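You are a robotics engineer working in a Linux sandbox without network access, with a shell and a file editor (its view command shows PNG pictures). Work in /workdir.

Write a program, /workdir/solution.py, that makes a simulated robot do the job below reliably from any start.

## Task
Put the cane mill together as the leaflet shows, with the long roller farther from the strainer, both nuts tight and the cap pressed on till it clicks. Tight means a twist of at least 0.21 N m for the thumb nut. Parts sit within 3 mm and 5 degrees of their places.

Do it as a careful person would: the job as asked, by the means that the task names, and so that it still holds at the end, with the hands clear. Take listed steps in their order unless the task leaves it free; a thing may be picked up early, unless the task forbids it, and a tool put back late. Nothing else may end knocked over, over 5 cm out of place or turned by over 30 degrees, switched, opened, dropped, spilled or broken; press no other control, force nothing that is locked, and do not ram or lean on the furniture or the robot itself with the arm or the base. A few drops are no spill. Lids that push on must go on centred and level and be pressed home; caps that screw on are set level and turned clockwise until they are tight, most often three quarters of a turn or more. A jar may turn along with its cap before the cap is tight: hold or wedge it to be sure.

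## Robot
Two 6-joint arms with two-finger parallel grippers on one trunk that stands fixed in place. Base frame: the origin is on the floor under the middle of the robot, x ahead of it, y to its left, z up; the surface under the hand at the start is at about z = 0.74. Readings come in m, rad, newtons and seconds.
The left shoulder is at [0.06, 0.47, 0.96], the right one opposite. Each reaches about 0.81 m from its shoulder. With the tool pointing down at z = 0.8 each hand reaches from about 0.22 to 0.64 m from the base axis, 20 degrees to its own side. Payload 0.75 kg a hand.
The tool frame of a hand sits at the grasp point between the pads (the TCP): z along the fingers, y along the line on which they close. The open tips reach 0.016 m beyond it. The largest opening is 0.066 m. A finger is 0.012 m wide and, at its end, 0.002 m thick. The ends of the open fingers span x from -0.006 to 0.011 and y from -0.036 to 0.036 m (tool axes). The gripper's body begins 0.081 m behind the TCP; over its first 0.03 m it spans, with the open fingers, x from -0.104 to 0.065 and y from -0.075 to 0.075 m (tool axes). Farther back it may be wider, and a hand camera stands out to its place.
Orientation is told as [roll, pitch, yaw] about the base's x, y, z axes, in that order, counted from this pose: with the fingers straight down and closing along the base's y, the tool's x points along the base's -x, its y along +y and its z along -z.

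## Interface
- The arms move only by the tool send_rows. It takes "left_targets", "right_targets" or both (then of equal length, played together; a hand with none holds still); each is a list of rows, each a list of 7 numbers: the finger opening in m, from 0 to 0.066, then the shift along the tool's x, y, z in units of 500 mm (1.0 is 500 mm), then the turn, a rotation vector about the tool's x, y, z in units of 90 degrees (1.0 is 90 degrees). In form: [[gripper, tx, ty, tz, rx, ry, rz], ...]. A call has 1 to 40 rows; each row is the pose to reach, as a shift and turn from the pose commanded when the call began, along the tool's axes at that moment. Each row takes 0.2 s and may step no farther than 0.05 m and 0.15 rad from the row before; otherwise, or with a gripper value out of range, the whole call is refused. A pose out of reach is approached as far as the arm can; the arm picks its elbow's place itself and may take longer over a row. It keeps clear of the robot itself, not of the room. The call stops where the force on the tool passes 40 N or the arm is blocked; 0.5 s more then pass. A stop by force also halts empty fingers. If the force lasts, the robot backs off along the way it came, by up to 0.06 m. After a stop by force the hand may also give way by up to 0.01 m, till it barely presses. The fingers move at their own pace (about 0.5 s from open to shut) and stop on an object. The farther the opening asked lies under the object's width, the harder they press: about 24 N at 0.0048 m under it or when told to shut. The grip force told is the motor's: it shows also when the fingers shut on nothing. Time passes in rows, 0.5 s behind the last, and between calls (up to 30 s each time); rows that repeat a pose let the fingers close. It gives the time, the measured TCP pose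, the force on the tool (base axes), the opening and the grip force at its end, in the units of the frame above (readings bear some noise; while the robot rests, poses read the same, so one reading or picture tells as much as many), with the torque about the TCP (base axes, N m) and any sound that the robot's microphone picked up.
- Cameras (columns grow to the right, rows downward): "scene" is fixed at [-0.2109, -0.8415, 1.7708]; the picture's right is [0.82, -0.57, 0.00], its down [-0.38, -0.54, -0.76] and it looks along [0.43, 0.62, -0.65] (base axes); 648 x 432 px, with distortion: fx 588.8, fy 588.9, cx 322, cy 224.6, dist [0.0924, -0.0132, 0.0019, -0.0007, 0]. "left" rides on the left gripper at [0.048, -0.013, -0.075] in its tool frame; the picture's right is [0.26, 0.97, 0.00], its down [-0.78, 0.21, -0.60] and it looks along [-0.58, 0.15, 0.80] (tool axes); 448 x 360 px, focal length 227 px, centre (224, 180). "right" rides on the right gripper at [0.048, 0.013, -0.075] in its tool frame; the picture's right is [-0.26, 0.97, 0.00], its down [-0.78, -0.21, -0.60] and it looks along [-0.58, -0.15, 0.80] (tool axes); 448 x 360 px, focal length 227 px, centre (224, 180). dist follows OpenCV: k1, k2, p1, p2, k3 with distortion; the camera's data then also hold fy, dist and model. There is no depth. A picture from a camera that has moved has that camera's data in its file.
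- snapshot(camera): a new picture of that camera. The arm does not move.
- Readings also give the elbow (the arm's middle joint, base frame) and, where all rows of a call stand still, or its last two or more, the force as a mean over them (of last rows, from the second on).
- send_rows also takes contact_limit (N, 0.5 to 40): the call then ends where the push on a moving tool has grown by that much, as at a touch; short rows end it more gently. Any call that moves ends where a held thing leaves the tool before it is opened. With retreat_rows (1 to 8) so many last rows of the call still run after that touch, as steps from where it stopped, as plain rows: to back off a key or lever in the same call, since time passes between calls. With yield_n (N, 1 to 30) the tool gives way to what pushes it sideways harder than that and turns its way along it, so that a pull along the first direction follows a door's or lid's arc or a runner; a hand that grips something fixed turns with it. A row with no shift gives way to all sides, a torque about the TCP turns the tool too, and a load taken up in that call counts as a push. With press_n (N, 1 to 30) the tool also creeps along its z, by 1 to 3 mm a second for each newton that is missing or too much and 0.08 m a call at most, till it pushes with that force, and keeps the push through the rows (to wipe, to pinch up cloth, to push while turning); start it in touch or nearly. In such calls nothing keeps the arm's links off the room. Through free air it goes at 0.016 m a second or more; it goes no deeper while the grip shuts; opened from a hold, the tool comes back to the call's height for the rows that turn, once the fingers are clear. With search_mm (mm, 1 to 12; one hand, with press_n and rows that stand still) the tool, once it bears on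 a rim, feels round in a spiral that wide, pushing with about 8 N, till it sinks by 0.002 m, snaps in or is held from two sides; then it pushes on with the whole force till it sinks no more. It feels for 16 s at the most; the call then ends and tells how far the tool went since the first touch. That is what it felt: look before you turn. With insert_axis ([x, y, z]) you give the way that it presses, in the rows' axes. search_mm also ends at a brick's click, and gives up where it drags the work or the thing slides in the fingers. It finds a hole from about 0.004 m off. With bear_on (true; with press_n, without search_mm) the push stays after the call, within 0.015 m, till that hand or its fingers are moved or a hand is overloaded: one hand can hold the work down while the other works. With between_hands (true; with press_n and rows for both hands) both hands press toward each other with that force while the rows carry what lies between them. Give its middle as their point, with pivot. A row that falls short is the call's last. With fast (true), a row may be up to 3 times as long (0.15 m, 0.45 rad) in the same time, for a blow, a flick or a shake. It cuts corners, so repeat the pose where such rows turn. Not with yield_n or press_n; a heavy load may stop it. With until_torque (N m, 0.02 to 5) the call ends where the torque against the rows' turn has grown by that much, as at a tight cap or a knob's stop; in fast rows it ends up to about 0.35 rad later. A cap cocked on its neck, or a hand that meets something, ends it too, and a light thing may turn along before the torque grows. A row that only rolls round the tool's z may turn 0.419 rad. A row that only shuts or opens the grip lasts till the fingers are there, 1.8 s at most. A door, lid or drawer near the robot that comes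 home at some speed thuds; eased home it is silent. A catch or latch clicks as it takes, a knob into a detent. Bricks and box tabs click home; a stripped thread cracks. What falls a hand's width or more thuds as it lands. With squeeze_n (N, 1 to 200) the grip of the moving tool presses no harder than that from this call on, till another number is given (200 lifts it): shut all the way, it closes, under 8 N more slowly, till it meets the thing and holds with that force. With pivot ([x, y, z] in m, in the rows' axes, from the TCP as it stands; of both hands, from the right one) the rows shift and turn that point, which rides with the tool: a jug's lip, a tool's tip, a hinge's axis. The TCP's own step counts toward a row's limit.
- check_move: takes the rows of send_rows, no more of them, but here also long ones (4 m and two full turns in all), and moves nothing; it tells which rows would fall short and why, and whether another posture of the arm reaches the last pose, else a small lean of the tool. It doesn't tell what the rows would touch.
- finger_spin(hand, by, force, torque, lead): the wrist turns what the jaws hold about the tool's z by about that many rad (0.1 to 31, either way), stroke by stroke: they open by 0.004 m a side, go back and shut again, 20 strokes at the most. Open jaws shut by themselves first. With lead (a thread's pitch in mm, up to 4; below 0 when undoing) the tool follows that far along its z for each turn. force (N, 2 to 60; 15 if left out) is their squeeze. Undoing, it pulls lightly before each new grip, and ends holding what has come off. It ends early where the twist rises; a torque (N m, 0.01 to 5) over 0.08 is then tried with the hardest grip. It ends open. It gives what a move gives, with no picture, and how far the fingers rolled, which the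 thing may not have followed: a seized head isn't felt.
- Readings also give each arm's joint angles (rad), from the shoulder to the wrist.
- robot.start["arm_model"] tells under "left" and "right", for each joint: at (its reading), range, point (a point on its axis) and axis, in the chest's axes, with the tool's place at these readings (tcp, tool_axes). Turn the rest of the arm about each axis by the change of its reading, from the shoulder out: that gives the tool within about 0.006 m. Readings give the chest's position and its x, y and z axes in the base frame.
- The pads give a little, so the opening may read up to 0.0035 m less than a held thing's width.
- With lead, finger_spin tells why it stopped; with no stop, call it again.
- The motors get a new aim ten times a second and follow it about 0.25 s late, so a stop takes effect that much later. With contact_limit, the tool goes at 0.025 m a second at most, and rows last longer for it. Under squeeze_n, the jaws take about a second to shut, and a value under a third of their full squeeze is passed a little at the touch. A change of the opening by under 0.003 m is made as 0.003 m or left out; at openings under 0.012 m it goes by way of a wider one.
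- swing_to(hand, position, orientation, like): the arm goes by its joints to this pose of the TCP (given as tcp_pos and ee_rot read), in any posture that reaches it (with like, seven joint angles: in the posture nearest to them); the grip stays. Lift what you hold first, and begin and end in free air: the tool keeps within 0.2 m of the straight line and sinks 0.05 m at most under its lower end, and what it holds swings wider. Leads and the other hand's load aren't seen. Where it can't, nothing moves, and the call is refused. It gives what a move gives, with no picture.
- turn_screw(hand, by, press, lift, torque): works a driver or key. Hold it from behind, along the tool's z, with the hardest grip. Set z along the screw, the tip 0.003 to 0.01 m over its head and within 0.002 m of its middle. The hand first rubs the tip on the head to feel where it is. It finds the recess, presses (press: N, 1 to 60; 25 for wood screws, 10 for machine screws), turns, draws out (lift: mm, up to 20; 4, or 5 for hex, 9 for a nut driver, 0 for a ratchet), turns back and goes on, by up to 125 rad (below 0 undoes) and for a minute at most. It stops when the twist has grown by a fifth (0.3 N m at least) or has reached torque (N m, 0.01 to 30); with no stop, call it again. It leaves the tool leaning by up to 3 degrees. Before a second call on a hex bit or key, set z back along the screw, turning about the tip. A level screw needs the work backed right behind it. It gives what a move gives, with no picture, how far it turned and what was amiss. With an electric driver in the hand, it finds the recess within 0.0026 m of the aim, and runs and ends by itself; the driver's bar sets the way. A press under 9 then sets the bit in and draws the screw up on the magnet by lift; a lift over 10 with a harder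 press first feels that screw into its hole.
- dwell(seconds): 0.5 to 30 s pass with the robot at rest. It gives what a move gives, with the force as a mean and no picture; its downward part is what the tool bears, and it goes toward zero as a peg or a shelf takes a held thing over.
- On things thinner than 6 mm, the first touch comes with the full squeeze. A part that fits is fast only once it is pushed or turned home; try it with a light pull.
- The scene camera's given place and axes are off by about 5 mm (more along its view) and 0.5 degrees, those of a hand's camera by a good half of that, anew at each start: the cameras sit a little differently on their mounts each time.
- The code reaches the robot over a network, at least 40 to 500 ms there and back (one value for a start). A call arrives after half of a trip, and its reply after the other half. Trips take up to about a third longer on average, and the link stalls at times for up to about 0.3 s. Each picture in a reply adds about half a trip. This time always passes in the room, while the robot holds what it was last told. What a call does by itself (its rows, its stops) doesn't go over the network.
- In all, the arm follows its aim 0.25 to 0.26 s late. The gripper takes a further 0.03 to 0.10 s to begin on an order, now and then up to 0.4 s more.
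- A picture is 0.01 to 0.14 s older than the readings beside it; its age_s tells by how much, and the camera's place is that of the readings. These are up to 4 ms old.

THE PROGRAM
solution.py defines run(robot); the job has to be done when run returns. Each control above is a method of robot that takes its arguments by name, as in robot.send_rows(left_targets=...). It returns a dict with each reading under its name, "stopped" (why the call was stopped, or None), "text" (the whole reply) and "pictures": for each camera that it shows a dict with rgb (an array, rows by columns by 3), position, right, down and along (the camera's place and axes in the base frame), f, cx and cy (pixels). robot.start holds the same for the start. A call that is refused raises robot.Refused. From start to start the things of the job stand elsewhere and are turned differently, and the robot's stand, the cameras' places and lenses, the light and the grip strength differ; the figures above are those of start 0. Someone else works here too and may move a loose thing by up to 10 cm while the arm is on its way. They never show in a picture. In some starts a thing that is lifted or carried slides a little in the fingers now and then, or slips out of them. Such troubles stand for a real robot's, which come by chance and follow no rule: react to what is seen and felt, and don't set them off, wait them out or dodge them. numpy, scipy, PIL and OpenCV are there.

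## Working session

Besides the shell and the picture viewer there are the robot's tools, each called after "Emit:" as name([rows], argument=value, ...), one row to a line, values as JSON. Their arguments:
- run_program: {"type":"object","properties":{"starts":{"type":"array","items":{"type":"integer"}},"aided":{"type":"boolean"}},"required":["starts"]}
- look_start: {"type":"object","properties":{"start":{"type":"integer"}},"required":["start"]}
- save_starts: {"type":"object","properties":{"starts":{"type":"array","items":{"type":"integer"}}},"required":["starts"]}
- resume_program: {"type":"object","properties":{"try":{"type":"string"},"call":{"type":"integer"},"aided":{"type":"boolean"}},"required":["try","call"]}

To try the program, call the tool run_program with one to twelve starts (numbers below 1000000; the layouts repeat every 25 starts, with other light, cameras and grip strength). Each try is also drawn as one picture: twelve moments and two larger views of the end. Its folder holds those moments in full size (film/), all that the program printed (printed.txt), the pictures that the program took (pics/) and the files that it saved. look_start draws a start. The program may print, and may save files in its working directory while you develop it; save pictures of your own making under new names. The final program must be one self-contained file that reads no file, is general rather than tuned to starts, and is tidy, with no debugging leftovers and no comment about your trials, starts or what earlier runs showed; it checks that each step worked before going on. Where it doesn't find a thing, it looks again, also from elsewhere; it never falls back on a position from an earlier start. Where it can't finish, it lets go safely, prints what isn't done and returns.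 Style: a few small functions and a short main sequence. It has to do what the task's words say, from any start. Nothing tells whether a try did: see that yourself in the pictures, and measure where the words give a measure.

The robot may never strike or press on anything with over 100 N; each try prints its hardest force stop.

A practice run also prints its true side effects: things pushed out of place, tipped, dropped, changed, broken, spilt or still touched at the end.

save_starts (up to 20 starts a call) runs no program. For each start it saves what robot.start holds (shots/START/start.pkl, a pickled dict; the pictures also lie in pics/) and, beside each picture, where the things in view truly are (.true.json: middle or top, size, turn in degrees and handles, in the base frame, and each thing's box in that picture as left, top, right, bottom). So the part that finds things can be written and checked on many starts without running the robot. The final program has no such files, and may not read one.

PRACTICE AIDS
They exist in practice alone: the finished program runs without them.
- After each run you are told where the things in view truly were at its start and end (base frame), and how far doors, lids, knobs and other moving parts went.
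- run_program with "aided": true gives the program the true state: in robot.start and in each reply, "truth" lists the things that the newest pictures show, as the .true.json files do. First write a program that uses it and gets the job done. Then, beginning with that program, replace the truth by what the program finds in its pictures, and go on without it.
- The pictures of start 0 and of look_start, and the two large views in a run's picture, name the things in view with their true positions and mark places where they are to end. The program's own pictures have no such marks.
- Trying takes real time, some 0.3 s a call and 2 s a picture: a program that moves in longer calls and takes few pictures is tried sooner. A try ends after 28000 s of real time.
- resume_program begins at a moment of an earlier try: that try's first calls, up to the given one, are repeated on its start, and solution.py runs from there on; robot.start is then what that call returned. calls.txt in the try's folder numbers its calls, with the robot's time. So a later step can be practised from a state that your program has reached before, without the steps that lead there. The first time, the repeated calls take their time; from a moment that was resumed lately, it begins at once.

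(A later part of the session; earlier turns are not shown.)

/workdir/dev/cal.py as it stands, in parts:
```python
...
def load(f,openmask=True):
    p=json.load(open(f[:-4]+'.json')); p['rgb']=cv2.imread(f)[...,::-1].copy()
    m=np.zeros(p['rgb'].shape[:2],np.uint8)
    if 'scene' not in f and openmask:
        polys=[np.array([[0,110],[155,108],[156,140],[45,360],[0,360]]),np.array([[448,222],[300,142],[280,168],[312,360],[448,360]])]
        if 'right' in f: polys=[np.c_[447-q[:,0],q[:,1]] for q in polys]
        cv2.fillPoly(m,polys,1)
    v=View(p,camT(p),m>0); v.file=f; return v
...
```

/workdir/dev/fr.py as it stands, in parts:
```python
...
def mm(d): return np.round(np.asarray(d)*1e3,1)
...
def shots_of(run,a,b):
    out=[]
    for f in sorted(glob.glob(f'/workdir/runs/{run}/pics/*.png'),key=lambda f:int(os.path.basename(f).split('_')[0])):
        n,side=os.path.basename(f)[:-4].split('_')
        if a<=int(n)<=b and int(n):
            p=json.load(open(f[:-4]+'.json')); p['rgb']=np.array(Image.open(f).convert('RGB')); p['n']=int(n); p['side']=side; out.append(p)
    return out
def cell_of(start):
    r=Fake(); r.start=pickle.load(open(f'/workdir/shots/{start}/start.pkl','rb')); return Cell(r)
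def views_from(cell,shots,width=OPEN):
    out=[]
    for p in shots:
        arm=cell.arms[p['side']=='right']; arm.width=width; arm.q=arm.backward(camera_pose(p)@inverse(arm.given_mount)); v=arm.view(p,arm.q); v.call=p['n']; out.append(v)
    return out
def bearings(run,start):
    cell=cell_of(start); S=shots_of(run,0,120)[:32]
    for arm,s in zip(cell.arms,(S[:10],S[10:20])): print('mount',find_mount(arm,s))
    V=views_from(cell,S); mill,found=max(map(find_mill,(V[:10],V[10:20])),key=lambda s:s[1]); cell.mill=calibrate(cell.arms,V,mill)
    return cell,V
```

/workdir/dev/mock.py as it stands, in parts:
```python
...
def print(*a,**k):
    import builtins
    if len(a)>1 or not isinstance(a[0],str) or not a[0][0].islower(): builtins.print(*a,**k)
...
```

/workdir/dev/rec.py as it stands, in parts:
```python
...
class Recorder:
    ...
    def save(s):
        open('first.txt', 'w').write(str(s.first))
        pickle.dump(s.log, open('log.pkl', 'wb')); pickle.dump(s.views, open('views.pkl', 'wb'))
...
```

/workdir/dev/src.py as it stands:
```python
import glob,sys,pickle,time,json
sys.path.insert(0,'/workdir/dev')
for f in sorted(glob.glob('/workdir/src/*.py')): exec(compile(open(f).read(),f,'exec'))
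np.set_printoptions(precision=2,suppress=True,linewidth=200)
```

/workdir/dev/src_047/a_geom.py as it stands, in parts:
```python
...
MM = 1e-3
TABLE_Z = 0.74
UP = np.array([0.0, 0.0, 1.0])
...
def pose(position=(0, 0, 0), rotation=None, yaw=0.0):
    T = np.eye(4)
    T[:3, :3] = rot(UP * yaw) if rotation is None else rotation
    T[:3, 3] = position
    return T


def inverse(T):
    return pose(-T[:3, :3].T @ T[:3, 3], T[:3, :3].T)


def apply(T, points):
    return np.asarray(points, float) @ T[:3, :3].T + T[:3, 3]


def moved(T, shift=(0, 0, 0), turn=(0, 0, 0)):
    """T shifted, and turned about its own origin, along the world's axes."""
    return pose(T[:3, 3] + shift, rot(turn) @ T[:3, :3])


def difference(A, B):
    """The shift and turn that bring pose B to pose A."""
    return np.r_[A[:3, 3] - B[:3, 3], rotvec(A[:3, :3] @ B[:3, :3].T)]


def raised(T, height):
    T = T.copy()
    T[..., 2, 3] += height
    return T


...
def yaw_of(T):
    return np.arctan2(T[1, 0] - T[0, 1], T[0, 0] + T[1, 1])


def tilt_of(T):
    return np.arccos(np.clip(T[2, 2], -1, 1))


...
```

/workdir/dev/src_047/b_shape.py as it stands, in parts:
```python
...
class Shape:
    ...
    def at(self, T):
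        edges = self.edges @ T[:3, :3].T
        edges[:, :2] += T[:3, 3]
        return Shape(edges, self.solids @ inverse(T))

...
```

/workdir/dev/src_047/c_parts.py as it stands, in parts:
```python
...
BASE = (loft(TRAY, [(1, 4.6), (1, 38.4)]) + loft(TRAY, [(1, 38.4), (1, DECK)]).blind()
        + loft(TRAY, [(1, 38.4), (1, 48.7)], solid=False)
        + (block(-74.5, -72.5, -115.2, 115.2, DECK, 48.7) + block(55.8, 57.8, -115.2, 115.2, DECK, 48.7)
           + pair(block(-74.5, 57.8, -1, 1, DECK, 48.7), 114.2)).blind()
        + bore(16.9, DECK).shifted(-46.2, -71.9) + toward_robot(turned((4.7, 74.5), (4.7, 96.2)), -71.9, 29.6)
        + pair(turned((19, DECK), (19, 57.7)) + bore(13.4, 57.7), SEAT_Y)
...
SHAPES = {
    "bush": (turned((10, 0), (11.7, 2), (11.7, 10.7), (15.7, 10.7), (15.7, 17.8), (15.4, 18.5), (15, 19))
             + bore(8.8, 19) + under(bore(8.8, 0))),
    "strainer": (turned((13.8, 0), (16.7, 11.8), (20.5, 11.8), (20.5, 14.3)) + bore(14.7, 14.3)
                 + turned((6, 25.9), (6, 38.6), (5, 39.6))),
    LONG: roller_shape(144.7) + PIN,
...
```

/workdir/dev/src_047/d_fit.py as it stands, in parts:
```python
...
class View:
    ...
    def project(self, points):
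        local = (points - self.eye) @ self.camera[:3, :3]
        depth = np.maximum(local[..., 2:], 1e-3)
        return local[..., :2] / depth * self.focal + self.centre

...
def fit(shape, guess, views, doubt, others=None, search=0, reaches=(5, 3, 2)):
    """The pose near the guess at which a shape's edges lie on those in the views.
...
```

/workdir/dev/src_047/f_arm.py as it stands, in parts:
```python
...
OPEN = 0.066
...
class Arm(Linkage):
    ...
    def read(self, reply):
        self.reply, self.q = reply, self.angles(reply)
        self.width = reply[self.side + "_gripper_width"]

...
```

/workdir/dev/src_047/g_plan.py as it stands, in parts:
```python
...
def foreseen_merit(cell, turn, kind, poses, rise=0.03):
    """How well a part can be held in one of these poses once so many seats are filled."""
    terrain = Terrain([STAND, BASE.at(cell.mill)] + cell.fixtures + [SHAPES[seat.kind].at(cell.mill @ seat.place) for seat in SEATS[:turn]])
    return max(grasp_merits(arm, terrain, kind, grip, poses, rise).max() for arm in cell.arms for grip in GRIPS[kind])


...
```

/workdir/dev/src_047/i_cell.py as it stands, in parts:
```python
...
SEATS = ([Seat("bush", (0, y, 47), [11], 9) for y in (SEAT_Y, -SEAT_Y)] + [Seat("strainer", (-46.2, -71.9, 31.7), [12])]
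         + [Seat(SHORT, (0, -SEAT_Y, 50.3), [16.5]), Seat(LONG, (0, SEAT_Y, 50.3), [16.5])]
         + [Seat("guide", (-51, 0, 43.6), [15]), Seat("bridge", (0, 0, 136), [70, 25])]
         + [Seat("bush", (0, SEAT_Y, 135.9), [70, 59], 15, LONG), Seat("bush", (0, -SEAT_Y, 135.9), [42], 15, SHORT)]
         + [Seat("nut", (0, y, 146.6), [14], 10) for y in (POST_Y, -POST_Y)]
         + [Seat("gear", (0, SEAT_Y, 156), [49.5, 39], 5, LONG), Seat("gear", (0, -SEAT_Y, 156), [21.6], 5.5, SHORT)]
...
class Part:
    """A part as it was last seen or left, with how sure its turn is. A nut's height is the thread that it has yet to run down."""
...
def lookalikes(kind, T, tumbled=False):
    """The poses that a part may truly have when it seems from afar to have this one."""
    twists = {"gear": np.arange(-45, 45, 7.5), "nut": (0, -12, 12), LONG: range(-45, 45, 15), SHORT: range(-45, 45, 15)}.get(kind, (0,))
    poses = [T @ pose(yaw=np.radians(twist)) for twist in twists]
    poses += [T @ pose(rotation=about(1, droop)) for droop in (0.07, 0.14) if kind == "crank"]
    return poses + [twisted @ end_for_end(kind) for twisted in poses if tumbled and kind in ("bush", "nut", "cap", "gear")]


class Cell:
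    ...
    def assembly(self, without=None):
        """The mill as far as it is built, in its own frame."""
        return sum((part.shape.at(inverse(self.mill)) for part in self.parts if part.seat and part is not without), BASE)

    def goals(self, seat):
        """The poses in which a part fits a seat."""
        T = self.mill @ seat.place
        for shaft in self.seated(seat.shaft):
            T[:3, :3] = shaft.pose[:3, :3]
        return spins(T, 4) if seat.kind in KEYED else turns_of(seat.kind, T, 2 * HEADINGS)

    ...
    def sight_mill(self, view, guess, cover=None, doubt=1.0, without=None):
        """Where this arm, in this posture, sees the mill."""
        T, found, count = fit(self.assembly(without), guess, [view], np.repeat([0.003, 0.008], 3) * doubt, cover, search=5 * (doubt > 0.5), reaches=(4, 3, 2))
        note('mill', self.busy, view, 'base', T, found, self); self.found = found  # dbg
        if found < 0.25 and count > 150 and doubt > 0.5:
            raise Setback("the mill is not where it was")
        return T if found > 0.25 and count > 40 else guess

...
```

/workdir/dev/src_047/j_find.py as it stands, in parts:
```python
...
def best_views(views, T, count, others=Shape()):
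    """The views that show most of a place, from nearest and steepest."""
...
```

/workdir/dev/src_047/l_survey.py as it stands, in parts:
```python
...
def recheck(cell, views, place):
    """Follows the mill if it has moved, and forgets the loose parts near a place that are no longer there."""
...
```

```bash
cd /workdir && cat > dev/t33.py <<'E'
exec(open('/workdir/dev/fr.py').read())
cell,V=bearings('048_start219',219)
pickle.dump((cell.mill,[(a.mount,a.errors) for a in cell.arms]),open('/tmp/c219.pkl','wb'))
print(mm(cell.mill[:3,3]),np.degrees(yaw_of(cell.mill)),[mm(a.shoulder) for a in cell.arms])
V=views_from(cell,shots_of('048_start219',120,137))
T,f,c=fit(BASE,cell.mill,best_views(V,cell.mill,3),[.01,.01,.001,.002,.002,.06],search=20); print(mm(difference(T,cell.mill)),f,c)
m0=cell.mill
turn, seat = next((index, seat) for index, seat in enumerate(SEATS) if seat.kind == "bridge")
for name,M in [('start',m0),('now',pose([*T[:2,3],TABLE_Z],yaw=yaw_of(T)))]+[(f'dx{dx} dy{dy} yaw{yaw}',moved(m0,[dx*MM,dy*MM,0],np.radians(yaw)*UP)) for dx in (-10,-20,-30) for dy in (-15,0,15) for yaw in (-8,0,8)]:
    cell.mill=M; print(name,'%.2f'%foreseen_merit(cell, turn, seat.kind, raised(cell.goals(seat), seat.drop), seat.rise),end='; ')
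E
python dev/t33.py
```

```text
mount 0.9385187180108179
mount 0.9385006278522493
calib 26 rms [2.5 1.7] [568.4  -5.5]
calib 26 rms [1.5 1.6] [568.7  -5.9]
calib 26 rms [1.4 1.4] [568.7  -5.9]
[568.7  -5.9 740. ] -0.3541797256859167 [array([ 60., 470., 960.]), array([  60., -470.,  960.])]
[ -5.8  -5.    0.1  -1.6  -0.8 -57.9] 0.614854054127677 1649
start -0.85; now 0.55; dx-10 dy-15 yaw-8 1.00; dx-10 dy-15 yaw0 0.58; dx-10 dy-15 yaw8 0.33; dx-10 dy0 yaw-8 0.87; dx-10 dy0 yaw0 0.25; dx-10 dy0 yaw8 0.65; dx-10 dy15 yaw-8 0.64; dx-10 dy15 yaw0 0.25; dx-10 dy15 yaw8 0.88; dx-20 dy-15 yaw-8 1.00; dx-20 dy-15 yaw0 0.83; dx-20 dy-15 yaw8 0.64; dx-20 dy0 yaw-8 1.00; dx-20 dy0 yaw0 0.61; dx-20 dy0 yaw8 0.88; dx-20 dy15 yaw-8 0.87; dx-20 dy15 yaw0 0.61; dx-20 dy15 yaw8 1.00; dx-30 dy-15 yaw-8 1.00; dx-30 dy-15 yaw0 1.00; dx-30 dy-15 yaw8 0.87; dx-30 dy0 yaw-8 1.00; dx-30 dy0 yaw0 0.85; dx-30 dy0 yaw8 1.00; dx-30 dy15 yaw-8 1.00; dx-30 dy15 yaw0 0.85; dx-30 dy15 yaw8 1.00; 
```

```bash
cd /workdir && cat > dev/t34.py <<'E'
exec(open('/workdir/dev/fr.py').read())
cell,V=bearings('048_start213',213)
pickle.dump((cell.mill,[(a.mount,a.errors) for a in cell.arms]),open('/tmp/c213.pkl','wb'))
for s in SEATS[:11]:
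    p=Part(s.kind,cell.mill@s.place); p.seat=s; cell.parts.append(p)
for a,b,w in ((733,733,OPEN),(747,759,.025),(767,767,.036),(770,900,OPEN)):
  for v in views_from(cell,shots_of('048_start213',a,b),w):
    if v.call>807 and v.call not in (827,855,887,890,894,897): continue
    seen=cell.sight_mill(v,cell.mill); out=[]
    for s in SEATS[11:13]:
        place=seen@s.place
        T,f,c=max((fit(SHAPES['gear'],raised(place,h)@pose(yaw=y),[v],[.001,.001,.004,.03,.03,.1],cell.assembly().at(seen),search=4) for h in ((0,) if s is SEATS[11] else (0,.006,.012,.018,.03)) for y in np.radians(np.arange(0,90,7.5))),key=lambda r:r[1])
        d=inverse(place)@T
        out.append('%s yaw %.1f (%.1f) tilt %.1f f %.2f'%(mm(d[:3,3]),np.degrees(yaw_of(d))%90,np.degrees(yaw_of(d))%30,np.degrees(tilt_of(d)),f))
    print(v.call,' | '.join(out))
E
python dev/t34.py; grep -n '"gear"' src/c_parts.py; grep -n -A12 "def gear" src/c_parts.py
```

```text
mount 0.942535357734801
mount 0.9163790526911599
calib 28 rms [2.7 1.8] [467.8 -57.7]
calib 28 rms [1.7 1.9] [467.8 -57.9]
calib 28 rms [1.7 1.6] [467.8 -57.9]
733 [-0.3 -0.2  0.1] yaw 71.5 (11.5) tilt 1.3 f 0.58 | [ 0.4  1.  -0.2] yaw 15.0 (15.0) tilt 1.0 f 0.15
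747 [ 0.3 -0.   0.8] yaw 42.6 (12.6) tilt 0.1 f 0.18 | [-0.3  0.3 31.8] yaw 38.8 (8.8) tilt 3.4 f 0.22
751 [-0.2  0.2  0.2] yaw 71.1 (11.1) tilt 0.2 f 0.31 | [-2.1 -0.4 26.2] yaw 4.9 (4.9) tilt 0.4 f 0.54
757 [ 0.  -0.4  0. ] yaw 56.3 (26.3) tilt 1.5 f 0.34 | [ 0.3  0.1 17.1] yaw 5.2 (5.2) tilt 0.3 f 0.57
759 [-0.2 -0.1 -0.5] yaw 69.6 (9.6) tilt 1.0 f 0.32 | [ 0.1 -0.  13.9] yaw 5.2 (5.2) tilt 0.6 f 0.53
767 [0.2 0.3 0.8] yaw 71.1 (11.1) tilt 3.4 f 0.46 | [ 0.2 -0.   7.4] yaw 7.1 (7.1) tilt 5.7 f 0.56
770 [-0.3  0.7  0.7] yaw 70.6 (10.6) tilt 3.7 f 0.50 | [-0.2  0.9  6.7] yaw 7.3 (7.3) tilt 5.3 f 0.62
775 [-0.2  0.8  0.8] yaw 70.6 (10.6) tilt 4.0 f 0.50 | [-0.3  0.8  7.1] yaw 7.4 (7.4) tilt 5.5 f 0.62
784 [-0.3  0.5  0.9] yaw 71.0 (11.0) tilt 4.4 f 0.49 | [0.2 0.4 6.8] yaw 8.0 (8.0) tilt 6.9 f 0.61
793 [-0.2  0.7  0.6] yaw 41.2 (11.2) tilt 4.4 f 0.50 | [0.3 0.5 6.5] yaw 8.2 (8.2) tilt 6.9 f 0.62
803 [-0.2 -0.   0.8] yaw 71.0 (11.0) tilt 4.5 f 0.53 | [-0.1 -0.4  6.7] yaw 8.6 (8.6) tilt 7.3 f 0.60
805 [ 0.2 -0.1  1.2] yaw 71.6 (11.6) tilt 3.6 f 0.48 | [0.3 0.  5.7] yaw 9.1 (9.1) tilt 5.8 f 0.48
807 [-0.2  0.2  0.5] yaw 70.8 (10.8) tilt 3.2 f 0.55 | [-0.6 -0.5  7.1] yaw 8.4 (8.4) tilt 4.4 f 0.54
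827 [ 0.2 -0.1  0.2] yaw 71.1 (11.1) tilt 2.5 f 0.45 | [0.2 0.2 6.5] yaw 8.1 (8.1) tilt 5.9 f 0.58
855 [0.2 0.3 0.4] yaw 70.9 (10.9) tilt 3.2 f 0.51 | [ 0.1 -0.   6.3] yaw 7.5 (7.5) tilt 4.9 f 0.59
887 [0.1 0.9 0.1] yaw 70.7 (10.7) tilt 3.4 f 0.59 | [0.5 0.3 4.9] yaw 7.5 (7.5) tilt 3.2 f 0.60
890 [-0.1  1.4  1.7] yaw 40.8 (10.8) tilt 2.7 f 0.61 | [0.5 0.3 5.8] yaw 7.6 (7.6) tilt 2.8 f 0.61
894 [0.2 0.9 2.3] yaw 71.0 (11.0) tilt 2.6 f 0.57 | [0.5 0.3 5.5] yaw 8.1 (8.1) tilt 2.9 f 0.59
897 [-0.   0.7  0.8] yaw 71.1 (11.1) tilt 3.5 f 0.48 | [-0.2  0.5  6.8] yaw 7.4 (7.4) tilt 5.0 f 0.59
56:    "gear": (loft(star(12, [21.5, 30.3, 30.3, 21.5], [-0.32, -0.094, 0.094, 0.32]), [(1, 0), (1, 9.8)], solid=False)
```

```bash
cd /workdir && grep -n "dbg" src/m_steps.py src/k_hold.py | cut -c1-220; python - <<'E'
import glob,re
for f in sorted(glob.glob('/workdir/runs/04[45]_*/dbg.txt')):
    L=open(f).read().split('\n')
    for i,l in enumerate(L):
        if 'mesh' in l:
            out=[]
            for m in L[i:i+16]:
                if '=====' in m or '#ck' in m and out and 'inspect' in out[-1]: break
                if 'TRUTH' in m or '#ck' in m or 'shaft' in m or 'turn ' in m and 'mesh' not in m: continue
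                out.append(re.sub(r'\s+',' ',m)[:62])
            print(f.split('/')[-2][9:],' ; '.join(out[:8])[:430]); break
E
```

```text
src/m_steps.py:37:        P(' mill', mm(difference(self.seen, self.cell.mill))[:3], 'f %.2f' % self.cell.found, 'ERR', mm(self.hold.error))  # dbg
src/m_steps.py:57:            truth(hold.part, hold.goal)  # dbg
src/m_steps.py:71:        P(' mesh %.1f' % np.degrees(turn))  # dbg
src/m_steps.py:98:            P(' settled', mm(hold.error)); truth(hold.part, hold.goal)  # dbg
src/m_steps.py:103:            P(' cap', mm(hold.error)); truth(hold.part, hold.goal)  # dbg
src/m_steps.py:116:    note('placed', arm, view, part.kind, T, found, cell)  # dbg
src/m_steps.py:117:    P(' placed', mm(difference(T, place)), 'f %.2f %.2f' % (cell.found, found)); truth(part)  # dbg
src/m_steps.py:148:    P(' stand over', arm.side, '%.2f tilt %.0f' % (_, np.degrees(np.pi - tilt_of(T))))  # dbg
src/m_steps.py:165:    err = lambda A: mm((apply(A, tip) - point) @ np.c_[ahead, np.cross(UP, ahead), UP]); before = err(arm.tool)  # dbg
src/m_steps.py:167:    P(' leant', before, err(arm.tool))  # dbg
src/k_hold.py:39:    P(' grasp err', mm(difference(arm.tool, grasp))); truth(part)  # dbg
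src/k_hold.py:85:            P('  wide %.2f -> %.2f' % (found, wide[1]))  # dbg
src/k_hold.py:88:        d = difference(T, self.pose)  # dbg
src/k_hold.py:89:        if found < .55 or np.abs(d[:3]).max() > .001 or np.abs(d[3:]).max() > .02: P(' hand', mm(d), 'f %.2f' % found, 'w', mm(self.arm.width))  # dbg
src/k_hold.py:90:        note('hand', self.arm, view, self.part.kind, T, found, self.cell)  # dbg
src/k_hold.py:99:        P(' lift moment %.1f' % self.arm.moment(self.arm.q + self.arm.misreading(self.arm.q), self.arm.burden))  # dbg
src/k_hold.py:105:        P(' slid', mm(np.linalg.norm(apply(self.pose, held) - PAD)))  # dbg
src/k_hold.py:119:        P(' goal merit %.2f hazard %.2f' % (merit[best], hazards[best]))  # dbg
src/k_hold.py:138:        log = []  # dbg
src/k_hold.py:145:            log.append(mm(self.error[:3]).tolist())  # dbg
src/k_hold.py:146:        P(' centre', log, mm(self.error[3:]))  # dbg
src/k_hold.py:151:        log = [mm(self.error[:3]).tolist()]  # dbg
src/k_hold.py:155:                log.append(mm(self.error[:3]).tolist())  # dbg
src/k_hold.py:156:        P(' sink', mm(height), log, mm(self.error[3:]))  # dbg
src/k_hold.py:177:        P(' put down', mm(self.goal[:3, 3]), mm(self.error))  # dbg
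127 725 mesh 14.1 ; 729 sink 5.5 [[1.1, 0.2, 7.9], [1.1, 0.6, 3.8]] [-15.2 7.7 11. ; 732 placed [ 0.4 0.6 0.6 3.7 -0. -5.7] f 0.59 0.73
130 789 mesh -13.0 ; 792 sink 5.5 [[0.3, 0.1, 2.9]] [-14.4 27.2 11.4] ; 794 stand over right 0.61 tilt 28 ; 794 travel risk 0.6 8 3 ; 797 placed [ -0.5 -0.8 1.5 -41.1 -25.1 28.5] f 0.58 0.66
134 761 mesh -10.8 ; 765 sink 5.5 [[1.0, 0.9, 11.9], [0.6, 0.9, 3.0]] [-26.2 1.5 -2 ; 768 placed [ 0.2 -0.2 0.1 1.5 1.7 -10.1] f 0.59 0.72
136 910 mesh -14.9 ; 914 sink 5.5 [[-0.2, 0.3, 7.8], [0.1, 0.1, 3.0]] [-14.7 -12.8  ; 917 placed [ -0.4 -0.1 0.3 17.7 1.1 -526.2] f 0.61 0.68
138 825 mesh 2.0 ; 830 sink 5.5 [[0.6, 0.8, 13.5], [0.7, 1.1, 8.3], [0.5, 1.3, 8. ; 833 sink 5.5 [[1.1, 1.4, 8.6], [1.1, 1.5, 7.4], [0.8, 1.4, 5.0 ; 836 placed [ 0.7 -0.5 1.5 13.6 12.4 96.4] f 0.62 0.68
141 757 mesh -14.6 ; 761 sink 5.5 [[0.6, 1.4, 10.6], [0.5, 0.6, 4.6]] [-14.1 4.3 -1 ; 764 placed [ -1.1 -0.9 0.5 15.6 -5.3 -10.4] f 0.51 0.64
144 915 mesh -8.9 ; 919 sink 5.5 [[1.0, -0.0, 7.9], [-0.9, -0.7, 0.2]] [-33.9 12.2 ; 922 placed [ -0.2 -0.1 0.1 7.2 -10.2 9.1] f 0.65 0.74
149 876 mesh 1.5 ; 879 sink 5.5 [[0.9, -0.5, 4.7]] [ 3.4 -0.4 2.8] ; 881 stand over right 0.66 tilt 28 ; 881 travel risk 1.2 4 3 ; 884 placed [ -0. 0.1 0.5 3.8 -3.6 -25. ] f 0.61 0.70
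150 675 mesh 2.3 ; 678 sink 5.5 [[0.2, -0.0, 3.9]] [ 2.7 -0.7 0.6] ; 681 placed [ 0.5 0.2 0.6 12.8 7.6 -22.7] f 0.60 0.72
153 752 mesh -14.9 ; 757 sink 5.5 [[0.5, 0.4, 10.8], [1.1, 0.8, 10.0], [1.1, 0.8, 9 ; 760 sink 5.5 [[1.1, 0.8, 8.6], [1.4, 1.0, 8.7], [1.4, 0.9, 8.3 ; 763 sink 5.5 [[0.9, 0.5, 8.4], [1.0, 0.4, 8.3], [1.0, 0.2, 8.0 ; 766 sink 5.5 [[1.1, 0.3, 7.8], [0.9, 0.1, 7.8], [1.1, 0.1, 7.6 ; 768 sink 5.5 [[1.4, 0.7, 7.5], [1.3, 0.1, 1.0]] [-26.8 17.9 11 ; 770 stand over right 0.65 tilt 28 ; 770 travel risk 1.0 7 3
157 825 mesh 3.9 ; 829 sink 5.5 [[0.1, 0.2, 9.0], [-0.3, -0.9, 4.4]] [ 4.1 0.7 22 ; 831 stand over right 0.64 tilt 28 ; 831 travel risk 1.0 37 3 ; 834 placed [-0.1 -0.6 0.3 11.6 2.6 17.5] f 0.64 0.73
158 687 mesh 12.9 ; 692 sink 5.5 [[3.3, 0.4, 9.4], [2.6, -0.2, 8.1], [1.9, 0.7, 4. ; 695 placed [ 0.6 -0.5 0.7 14. 9.7 29.1] f 0.65 0.72
160 772 mesh 14.5 ; 775 sink 5.5 [[1.2, -0.5, 0.1]] [-28.9 17.4 -7. ] ; 778 placed [ 0.2 0. -0.1 14.4 5.3 -13.5] f 0.65 0.71
162 771 mesh 11.1 ; 775 sink 10.0 [[0.5, 0.0, 14.5], [0.4, 0.3, 9.6]] [-4. 14.9 8. ; 778 sink 5.5 [[1.0, 0.4, 8.7], [0.7, 0.8, 5.5], [0.9, 0.9, 5.4 ; 781 placed [ 0.1 0.4 -0.1 9.4 -2.4 -4.1] f 0.59 0.69
164 752 mesh 7.6 ; 755 sink 5.5 [[0.5, 0.1, 5.2]] [-18.4 14. -7.9] ; 757 stand over right 0.69 tilt 28 ; 757 travel risk 0.6 3 1 ; 760 placed [ 0.3 -0.2 -0. 7.6 2. -31.8] f 0.62 0.71
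165 866 mesh -4.6 ; 871 sink 5.5 [[0.7, 0.1, 9.8], [0.9, 0.5, 7.5], [1.6, 0.8, 6.4 ; 873 stand over right 0.64 tilt 28 ; 873 travel risk 0.8 11 3 ; 876 placed [ -0.2 -0.2 0.1 18.6 -5.8 -532.8] f 0.55 0.62
167 663 mesh 3.0 ; 667 sink 5.5 [[0.8, 0.4, 6.1], [-0.2, -0.3, 0.7]] [-24. 13.9 - ; 669 stand over right 0.64 tilt 28 ; 669 travel risk 0.7 11 3 ; 672 placed [ -0.1 -0. -0. 18.8 8.6 -10.4] f 0.55 0.60
171 872 mesh 4.1 ; 876 sink 5.5 [[-0.1, 0.3, 7.7], [-0.4, -0.8, -0.1]] [-5.6 4.6  ; 879 placed [-1. -0.2 -0.3 27.3 -9.5 -3.3] f 0.54 0.64
```

```bash
cd /workdir && grep -v '# dbg' src/l_survey.py | sed -n 73,100p; grep -n -A14 "def best_views" src/*.py | cut -d- -f3- ; grep -n -A12 "def clearance" src/e_kin.py; grep -n -A32 "^def fit" src/d_fit.py | cut -d- -f2-; grep -n -A3 '"strainer"' src/c_parts.py | cut -c1-220
```

```text
def near_misses(kind, goal):
    """How a part may sit that was let go over its seat: in it, on it or, if it is a roller, cocked."""
    leans = [tilt * np.r_[side, 0] for tilt in (0.1, 0.2, 0.3) for side in polygon(12) if kind in ROLLERS]
    return [goal, raised(goal, 0.008)] + [moved(goal, 0.007 * UP, lean) for lean in leans]


def identify(cell, views, seat=None, around=None):
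    """Finds the missing parts in the views, first those that stand plainly upright. What is in doubt gets a closer look."""
    volume = unexplained(cell, views)
    cell.rollers_told &= not set(ROLLERS) <= set(cell.missing())

    def find(room, kind, fallen, place, radius):
        places = cell.table if place is None else cell.table[np.linalg.norm(cell.table - place[:2], axis=1) < radius]
        hints = near_misses(kind, cell.goals(seat)[0]) if seat and seat.kind == kind else []
        return find_part(room, SHORT if kind == LONG and not cell.rollers_told else kind, cell.terrain(), sum(cell.shapes(), Shape()), places, fallen, hints)

    for fallen, least in ((False, 0.58), (False, 0.48), (True, 0.48), (True, 0.48)):
        for kind in sorted(cell.missing(), key=lambda kind: (fallen and kind not in ROLLERS, PLAINEST.index(kind))):
            T, found = find(volume, kind, fallen, around, 0.22)
            if found > (0.3 if fallen else least):
                volume.explain(SHAPES[kind].at(T), PAINT.get(kind, "steel"))
            if fallen and 0.3 < found < 0.6:
                middle = edge_points(SHAPES[kind].at(T)).mean(0)
                closer = unexplained(cell, best_views(views, T, 3) + look_closely(cell, nearest_arms(cell, middle)[0], middle, STEEP_VIEWS))
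                T, found, before = *find(closer, kind, True, middle, 0.06), found
                found = max(found, before * (np.linalg.norm(edge_points(SHAPES[kind].at(T)).mean(0) - middle) < 0.008))
            if found > least - max(FAINTNESS.get(kind, 0), min(0.03 * cell.setbacks, 0.09)) * fallen:
                cell.parts.append(Part(kind, T, fallen or kind in cell.tumbled))
src/j_find.py:114:def best_views(views, T, count, others=Shape()):
    """The views that show most of a place, from nearest and steepest."""
    points = T[:3, 3] + np.r_[np.c_[0.025 * polygon(6), np.zeros(6)], [0.03 * UP]]

    def worth(view):
        sight = view.eye - T[:3, 3]
        shown = view.shows(view.project(points)) & ~hidden(others.solids, view.eye, points)
        return shown.mean() ** 2 * (sight @ view.camera[:3, 2] < 0) * sight[2] / (sight @ sight)
    return sorted(views, key=worth)[-count:]


def find_mill(views):
    """Where one arm's views show the mill, and how well it fits there."""
    volume = Volume(views, 0.06)
    guesses = volume.search(BASE, "steel", attitudes(BASE, [0]), Terrain([]), 8, volume.table[::3])
84:    def clearance(self, terrain, tools, balls):
85-        """The least gap (m) between the terrain and the forearm or the balls that ride with the tool, for each tool pose."""
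86-        elbow, wrist = self.elbow_and_wrist(np.nan_to_num(self.backward(tools)))
87-        forearm = wrist[:, None] + (elbow - wrist)[:, None] * np.linspace(0.08, 0.5, 6)[:, None]
88-        return np.minimum(terrain.clearance(tools, balls), terrain.gaps(forearm).min(1) - 0.032)
89-
90-    def moment(self, q, burden):
91-        """The torque (N m) of the arm's weight and its burden (N) about the shoulder."""
92-        elbow, wrist = self.elbow_and_wrist(q)
93-        hand = (about(2, q[..., 0]) @ about(1, q[..., 1] + q[..., 2]) @ about(2, q[..., 3]) @ about(1, q[..., 4]))[..., 2] * self.hand
94-        levers = 8 * (elbow - self.shoulder) + (11.5 + burden) * (wrist - self.shoulder) + (3.5 + burden) * hand
95-        return np.sum(levers * about(2, q[..., 0])[..., 0], -1)
96-
96:def fit(shape, guess, views, doubt, others=None, search=0, reaches=(5, 3, 2)):
    """The pose near the guess at which a shape's edges lie on those in the views.

    doubt holds the guess's standard errors (shift, turn), or their covariance. Also gives the
    share of the outline that was found and the number of outline points in sight.
    """
    doubt = np.asarray(doubt, float)
    prior = np.linalg.inv(doubt if doubt.ndim == 2 else np.diag(doubt ** 2))
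    T, found, count = guess, 0.0, 0
    for reach in reaches:
        rows = []
        for view in views:
            points, normals, _ = outline(shape.at(T), view, others)
            if len(points) >= 8:
                pixels = view.project(points)
                shift = best_shift(view, pixels, normals, search) if search else np.zeros(2)
                places, weights = edge_peaks(view, pixels + shift, normals, reach)
                J = np.einsum("ni,nij->nj", normals, pixel_jacobian(view, points, T[:3, 3]))
                rows.append((J, places + (normals @ shift)[:, None], weights, normals @ shift))
        if not rows:
            return T, 0.0, 0
        J, places, weights, expected = (np.concatenate(column) for column in zip(*rows))
        index, offset = np.arange(len(J)), difference(guess, T)
        for width in np.geomspace(0.7 * reach, max(0.2 * reach, 0.7), 6):
            likely = weights * np.exp(-0.5 * ((places - expected[:, None]) / width) ** 2)
            best = likely.argmax(1)
            weighted = J.T * likely[index, best] * 0.5
            step = np.linalg.solve(weighted @ J + prior, weighted @ places[index, best] + prior @ offset)
            expected = J @ step
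        T, search = moved(T, step[:3], step[3:]), 0
        found, count = np.mean(np.max(weights * (np.abs(places - expected[:, None]) < 1.0), 1)), len(J)
    return T, found, count

47:    "strainer": (turned((13.8, 0), (16.7, 11.8), (20.5, 11.8), (20.5, 14.3)) + bore(14.7, 14.3)
48-                 + turned((6, 25.9), (6, 38.6), (5, 39.6))),
49-    LONG: roller_shape(144.7) + PIN,
50-    SHORT: roller_shape(127.3),
```

```bash
cd /workdir && cat > dev/t35.py <<'E'
exec(open('/workdir/dev/fr.py').read())
def setup(start,n):
    cell=cell_of(start); cell.mill,ae=pickle.load(open(f'/tmp/c{start}.pkl','rb'))
    for a,(m,e) in zip(cell.arms,ae): a.mount,a.errors=m,e
    for s in SEATS[:n]:
        p=Part(s.kind,cell.mill@s.place); p.seat=s; cell.parts.append(p)
    return cell
def sight(cell,view,part):
    seen = cell.sight_mill(view, cell.mill, part.shape, without=part)
    place, others = seen @ inverse(cell.mill) @ part.pose, cell.assembly(part).at(seen)
    guesses = [raised(T, height) for height in (0, 0.006, 0.012) for T in lookalikes(part.kind, place, part.tumbled)]
    T, found, count = max((fit(SHAPES[part.kind], guess, [view], [0.0007, 0.0007, 0.003, 0.03, 0.03, 0.1], others, search=4) for guess in guesses), key=lambda result: result[1])
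    return place,T,found,count
for run,start,n,groups in (('048_start212',212,13,[(754,763)]),('048_start213',213,13,[(805,819),(859,873),(882,897),(906,920)]),('046_start207',207,11,[(714,722)])):
    cell=setup(start,n); part=cell.parts[2]
    for a,b in groups:
        V=views_from(cell,shots_of(run,a,b)); recheck(cell,V,cell.mill[:3,3])
        for v in best_views(V,part.pose,5,cell.assembly(part).at(cell.mill))[::-1]:
            try: place,T,f,c=sight(cell,v,part); print(start,v.call,mm(difference(T,place))[:5],'f %.2f'%f,c)
            except Setback as e: print(start,v.call,e)
E
python dev/t35.py
```

```text
 recheck mill [ -4.8  -3.4   0.4  -2.4   1.4 -41.6] f 0.57 1514
212 763 [0. 0. 0. 0. 0.] f 0.00 0
212 760 [0. 0. 0. 0. 0.] f 0.00 0
212 757 [ 0.2  0.2  6.8 -6.2  6.4] f 0.47 80
212 754 [-0.3  0.   1.8 -3.1 -9.9] f 0.60 23
 recheck mill [ 0.7  1.1 -1.3  1.6  1.5  4.7] f 0.40 4219
213 807 [ 0.7 -0.   8.4  0.4  2.4] f 0.54 127
213 805 [ 0.4 -0.1 -1.   5.3  7.2] f 0.36 95
213 810 [  0.4   0.9   2.8 -13.1   8.5] f 0.59 113
213 816 [ 0.2  0.1 -1.3 -3.1  5.6] f 0.31 34
213 813 [ 1.   0.1 -0.9 -5.7 28.2] f 0.39 89
 recheck mill [ 0.5  1.3 -0.7  1.9  2.5  4.8] f 0.40 4184
213 861 [0.5 0.1 8.6 2.1 1.6] f 0.57 124
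213 859 [  0.9   0.4  -0.9 -18.   19.4] f 0.34 111
213 864 [ 0.7  0.4  0.6 -3.3 18.1] f 0.61 110
213 870 [ 0.4  0.1 -2.4 -2.9 14.4] f 0.43 40
213 867 [ 1.   0.1 -0.7 -0.4 28. ] f 0.40 92
 recheck mill [ 0.8  1.6 -0.7  2.6  1.5  5.8] f 0.40 4182
213 884 [ 0.3 -0.   8.6  2.2  2. ] f 0.59 124
213 882 [  0.8   0.4  -1.  -13.4  23.2] f 0.29 109
213 887 [  0.4   1.2   5.6 -18.4   6.2] f 0.57 114
213 894 [ 0.3  0.  -1.9 -3.2 13.6] f 0.40 40
213 890 [ 0.9  0.2 -0.7 -1.  26.8] f 0.40 94
 recheck mill [ 0.4  1.3 -0.9  2.1  2.5  6.1] f 0.38 4173
213 908 [ 0.5 -0.1  5.3  2.3 11.4] f 0.57 123
213 906 [  0.9   0.4  -0.7 -16.4  21.2] f 0.34 110
213 911 [ 0.4  0.8  3.  -9.9 15.6] f 0.59 114
213 917 [  0.3   0.3  -3.2 -13.4   9.6] f 0.45 41
213 914 [ 1.1  0.2 -0.6 -0.8 28.4] f 0.42 92
 recheck mill [10.5 -4.2 -2.  -0.9  5.5 95.5] f 0.60 3279
207 718 [-0.2 -0.5  1.1  9.9 -2.3] f 0.66 116
207 720 [-0.1  0.4  7.1  1.4  0.3] f 0.68 117
207 716 [ -0.5  -0.5   7.   12.9 -10.7] f 0.63 111
207 714 [ 0.2 -1.   4.6 28.3  2.2] f 0.67 103
207 722 [ 0.7 -0.   1.6 10.4  1.1] f 0.65 32
```

```bash
cd /workdir && cat > dev/t36.py <<'E'
exec(open('/workdir/dev/t35.py').read().split('for run,start')[0])
ims=[]
for run,start,n,a,b in (('048_start212',212,13,754,763),('048_start213',213,13,805,819),('046_start207',207,11,714,722)):
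    cell=setup(start,n); part=cell.parts[2]
    V=views_from(cell,shots_of(run,a,b)); recheck(cell,V,cell.mill[:3,3])
    if start==212: V+=views_from(cell,shots_of(run,852,852))
    for v in best_views(V,part.pose,4,cell.assembly(part).at(cell.mill))[::-1]:
        u=v.project(apply(part.pose,.02*UP)[None])[0]
        im=Image.open(glob.glob(f'/workdir/runs/{run}/pics/{v.call}_*.png')[0]).convert('RGB').crop((int(u[0])-45,int(u[1])-45,int(u[0])+45,int(u[1])+45)).rotate(180).resize((360,360),Image.BICUBIC); ims.append(im)
out=Image.new('RGB',(1440,1080))
for i,a in enumerate(ims): out.paste(a,(i%4*360,i//4*360))
out.save('/workdir/v/a.png')
E
python dev/t36.py >/dev/null
```

```text
(no output)
```

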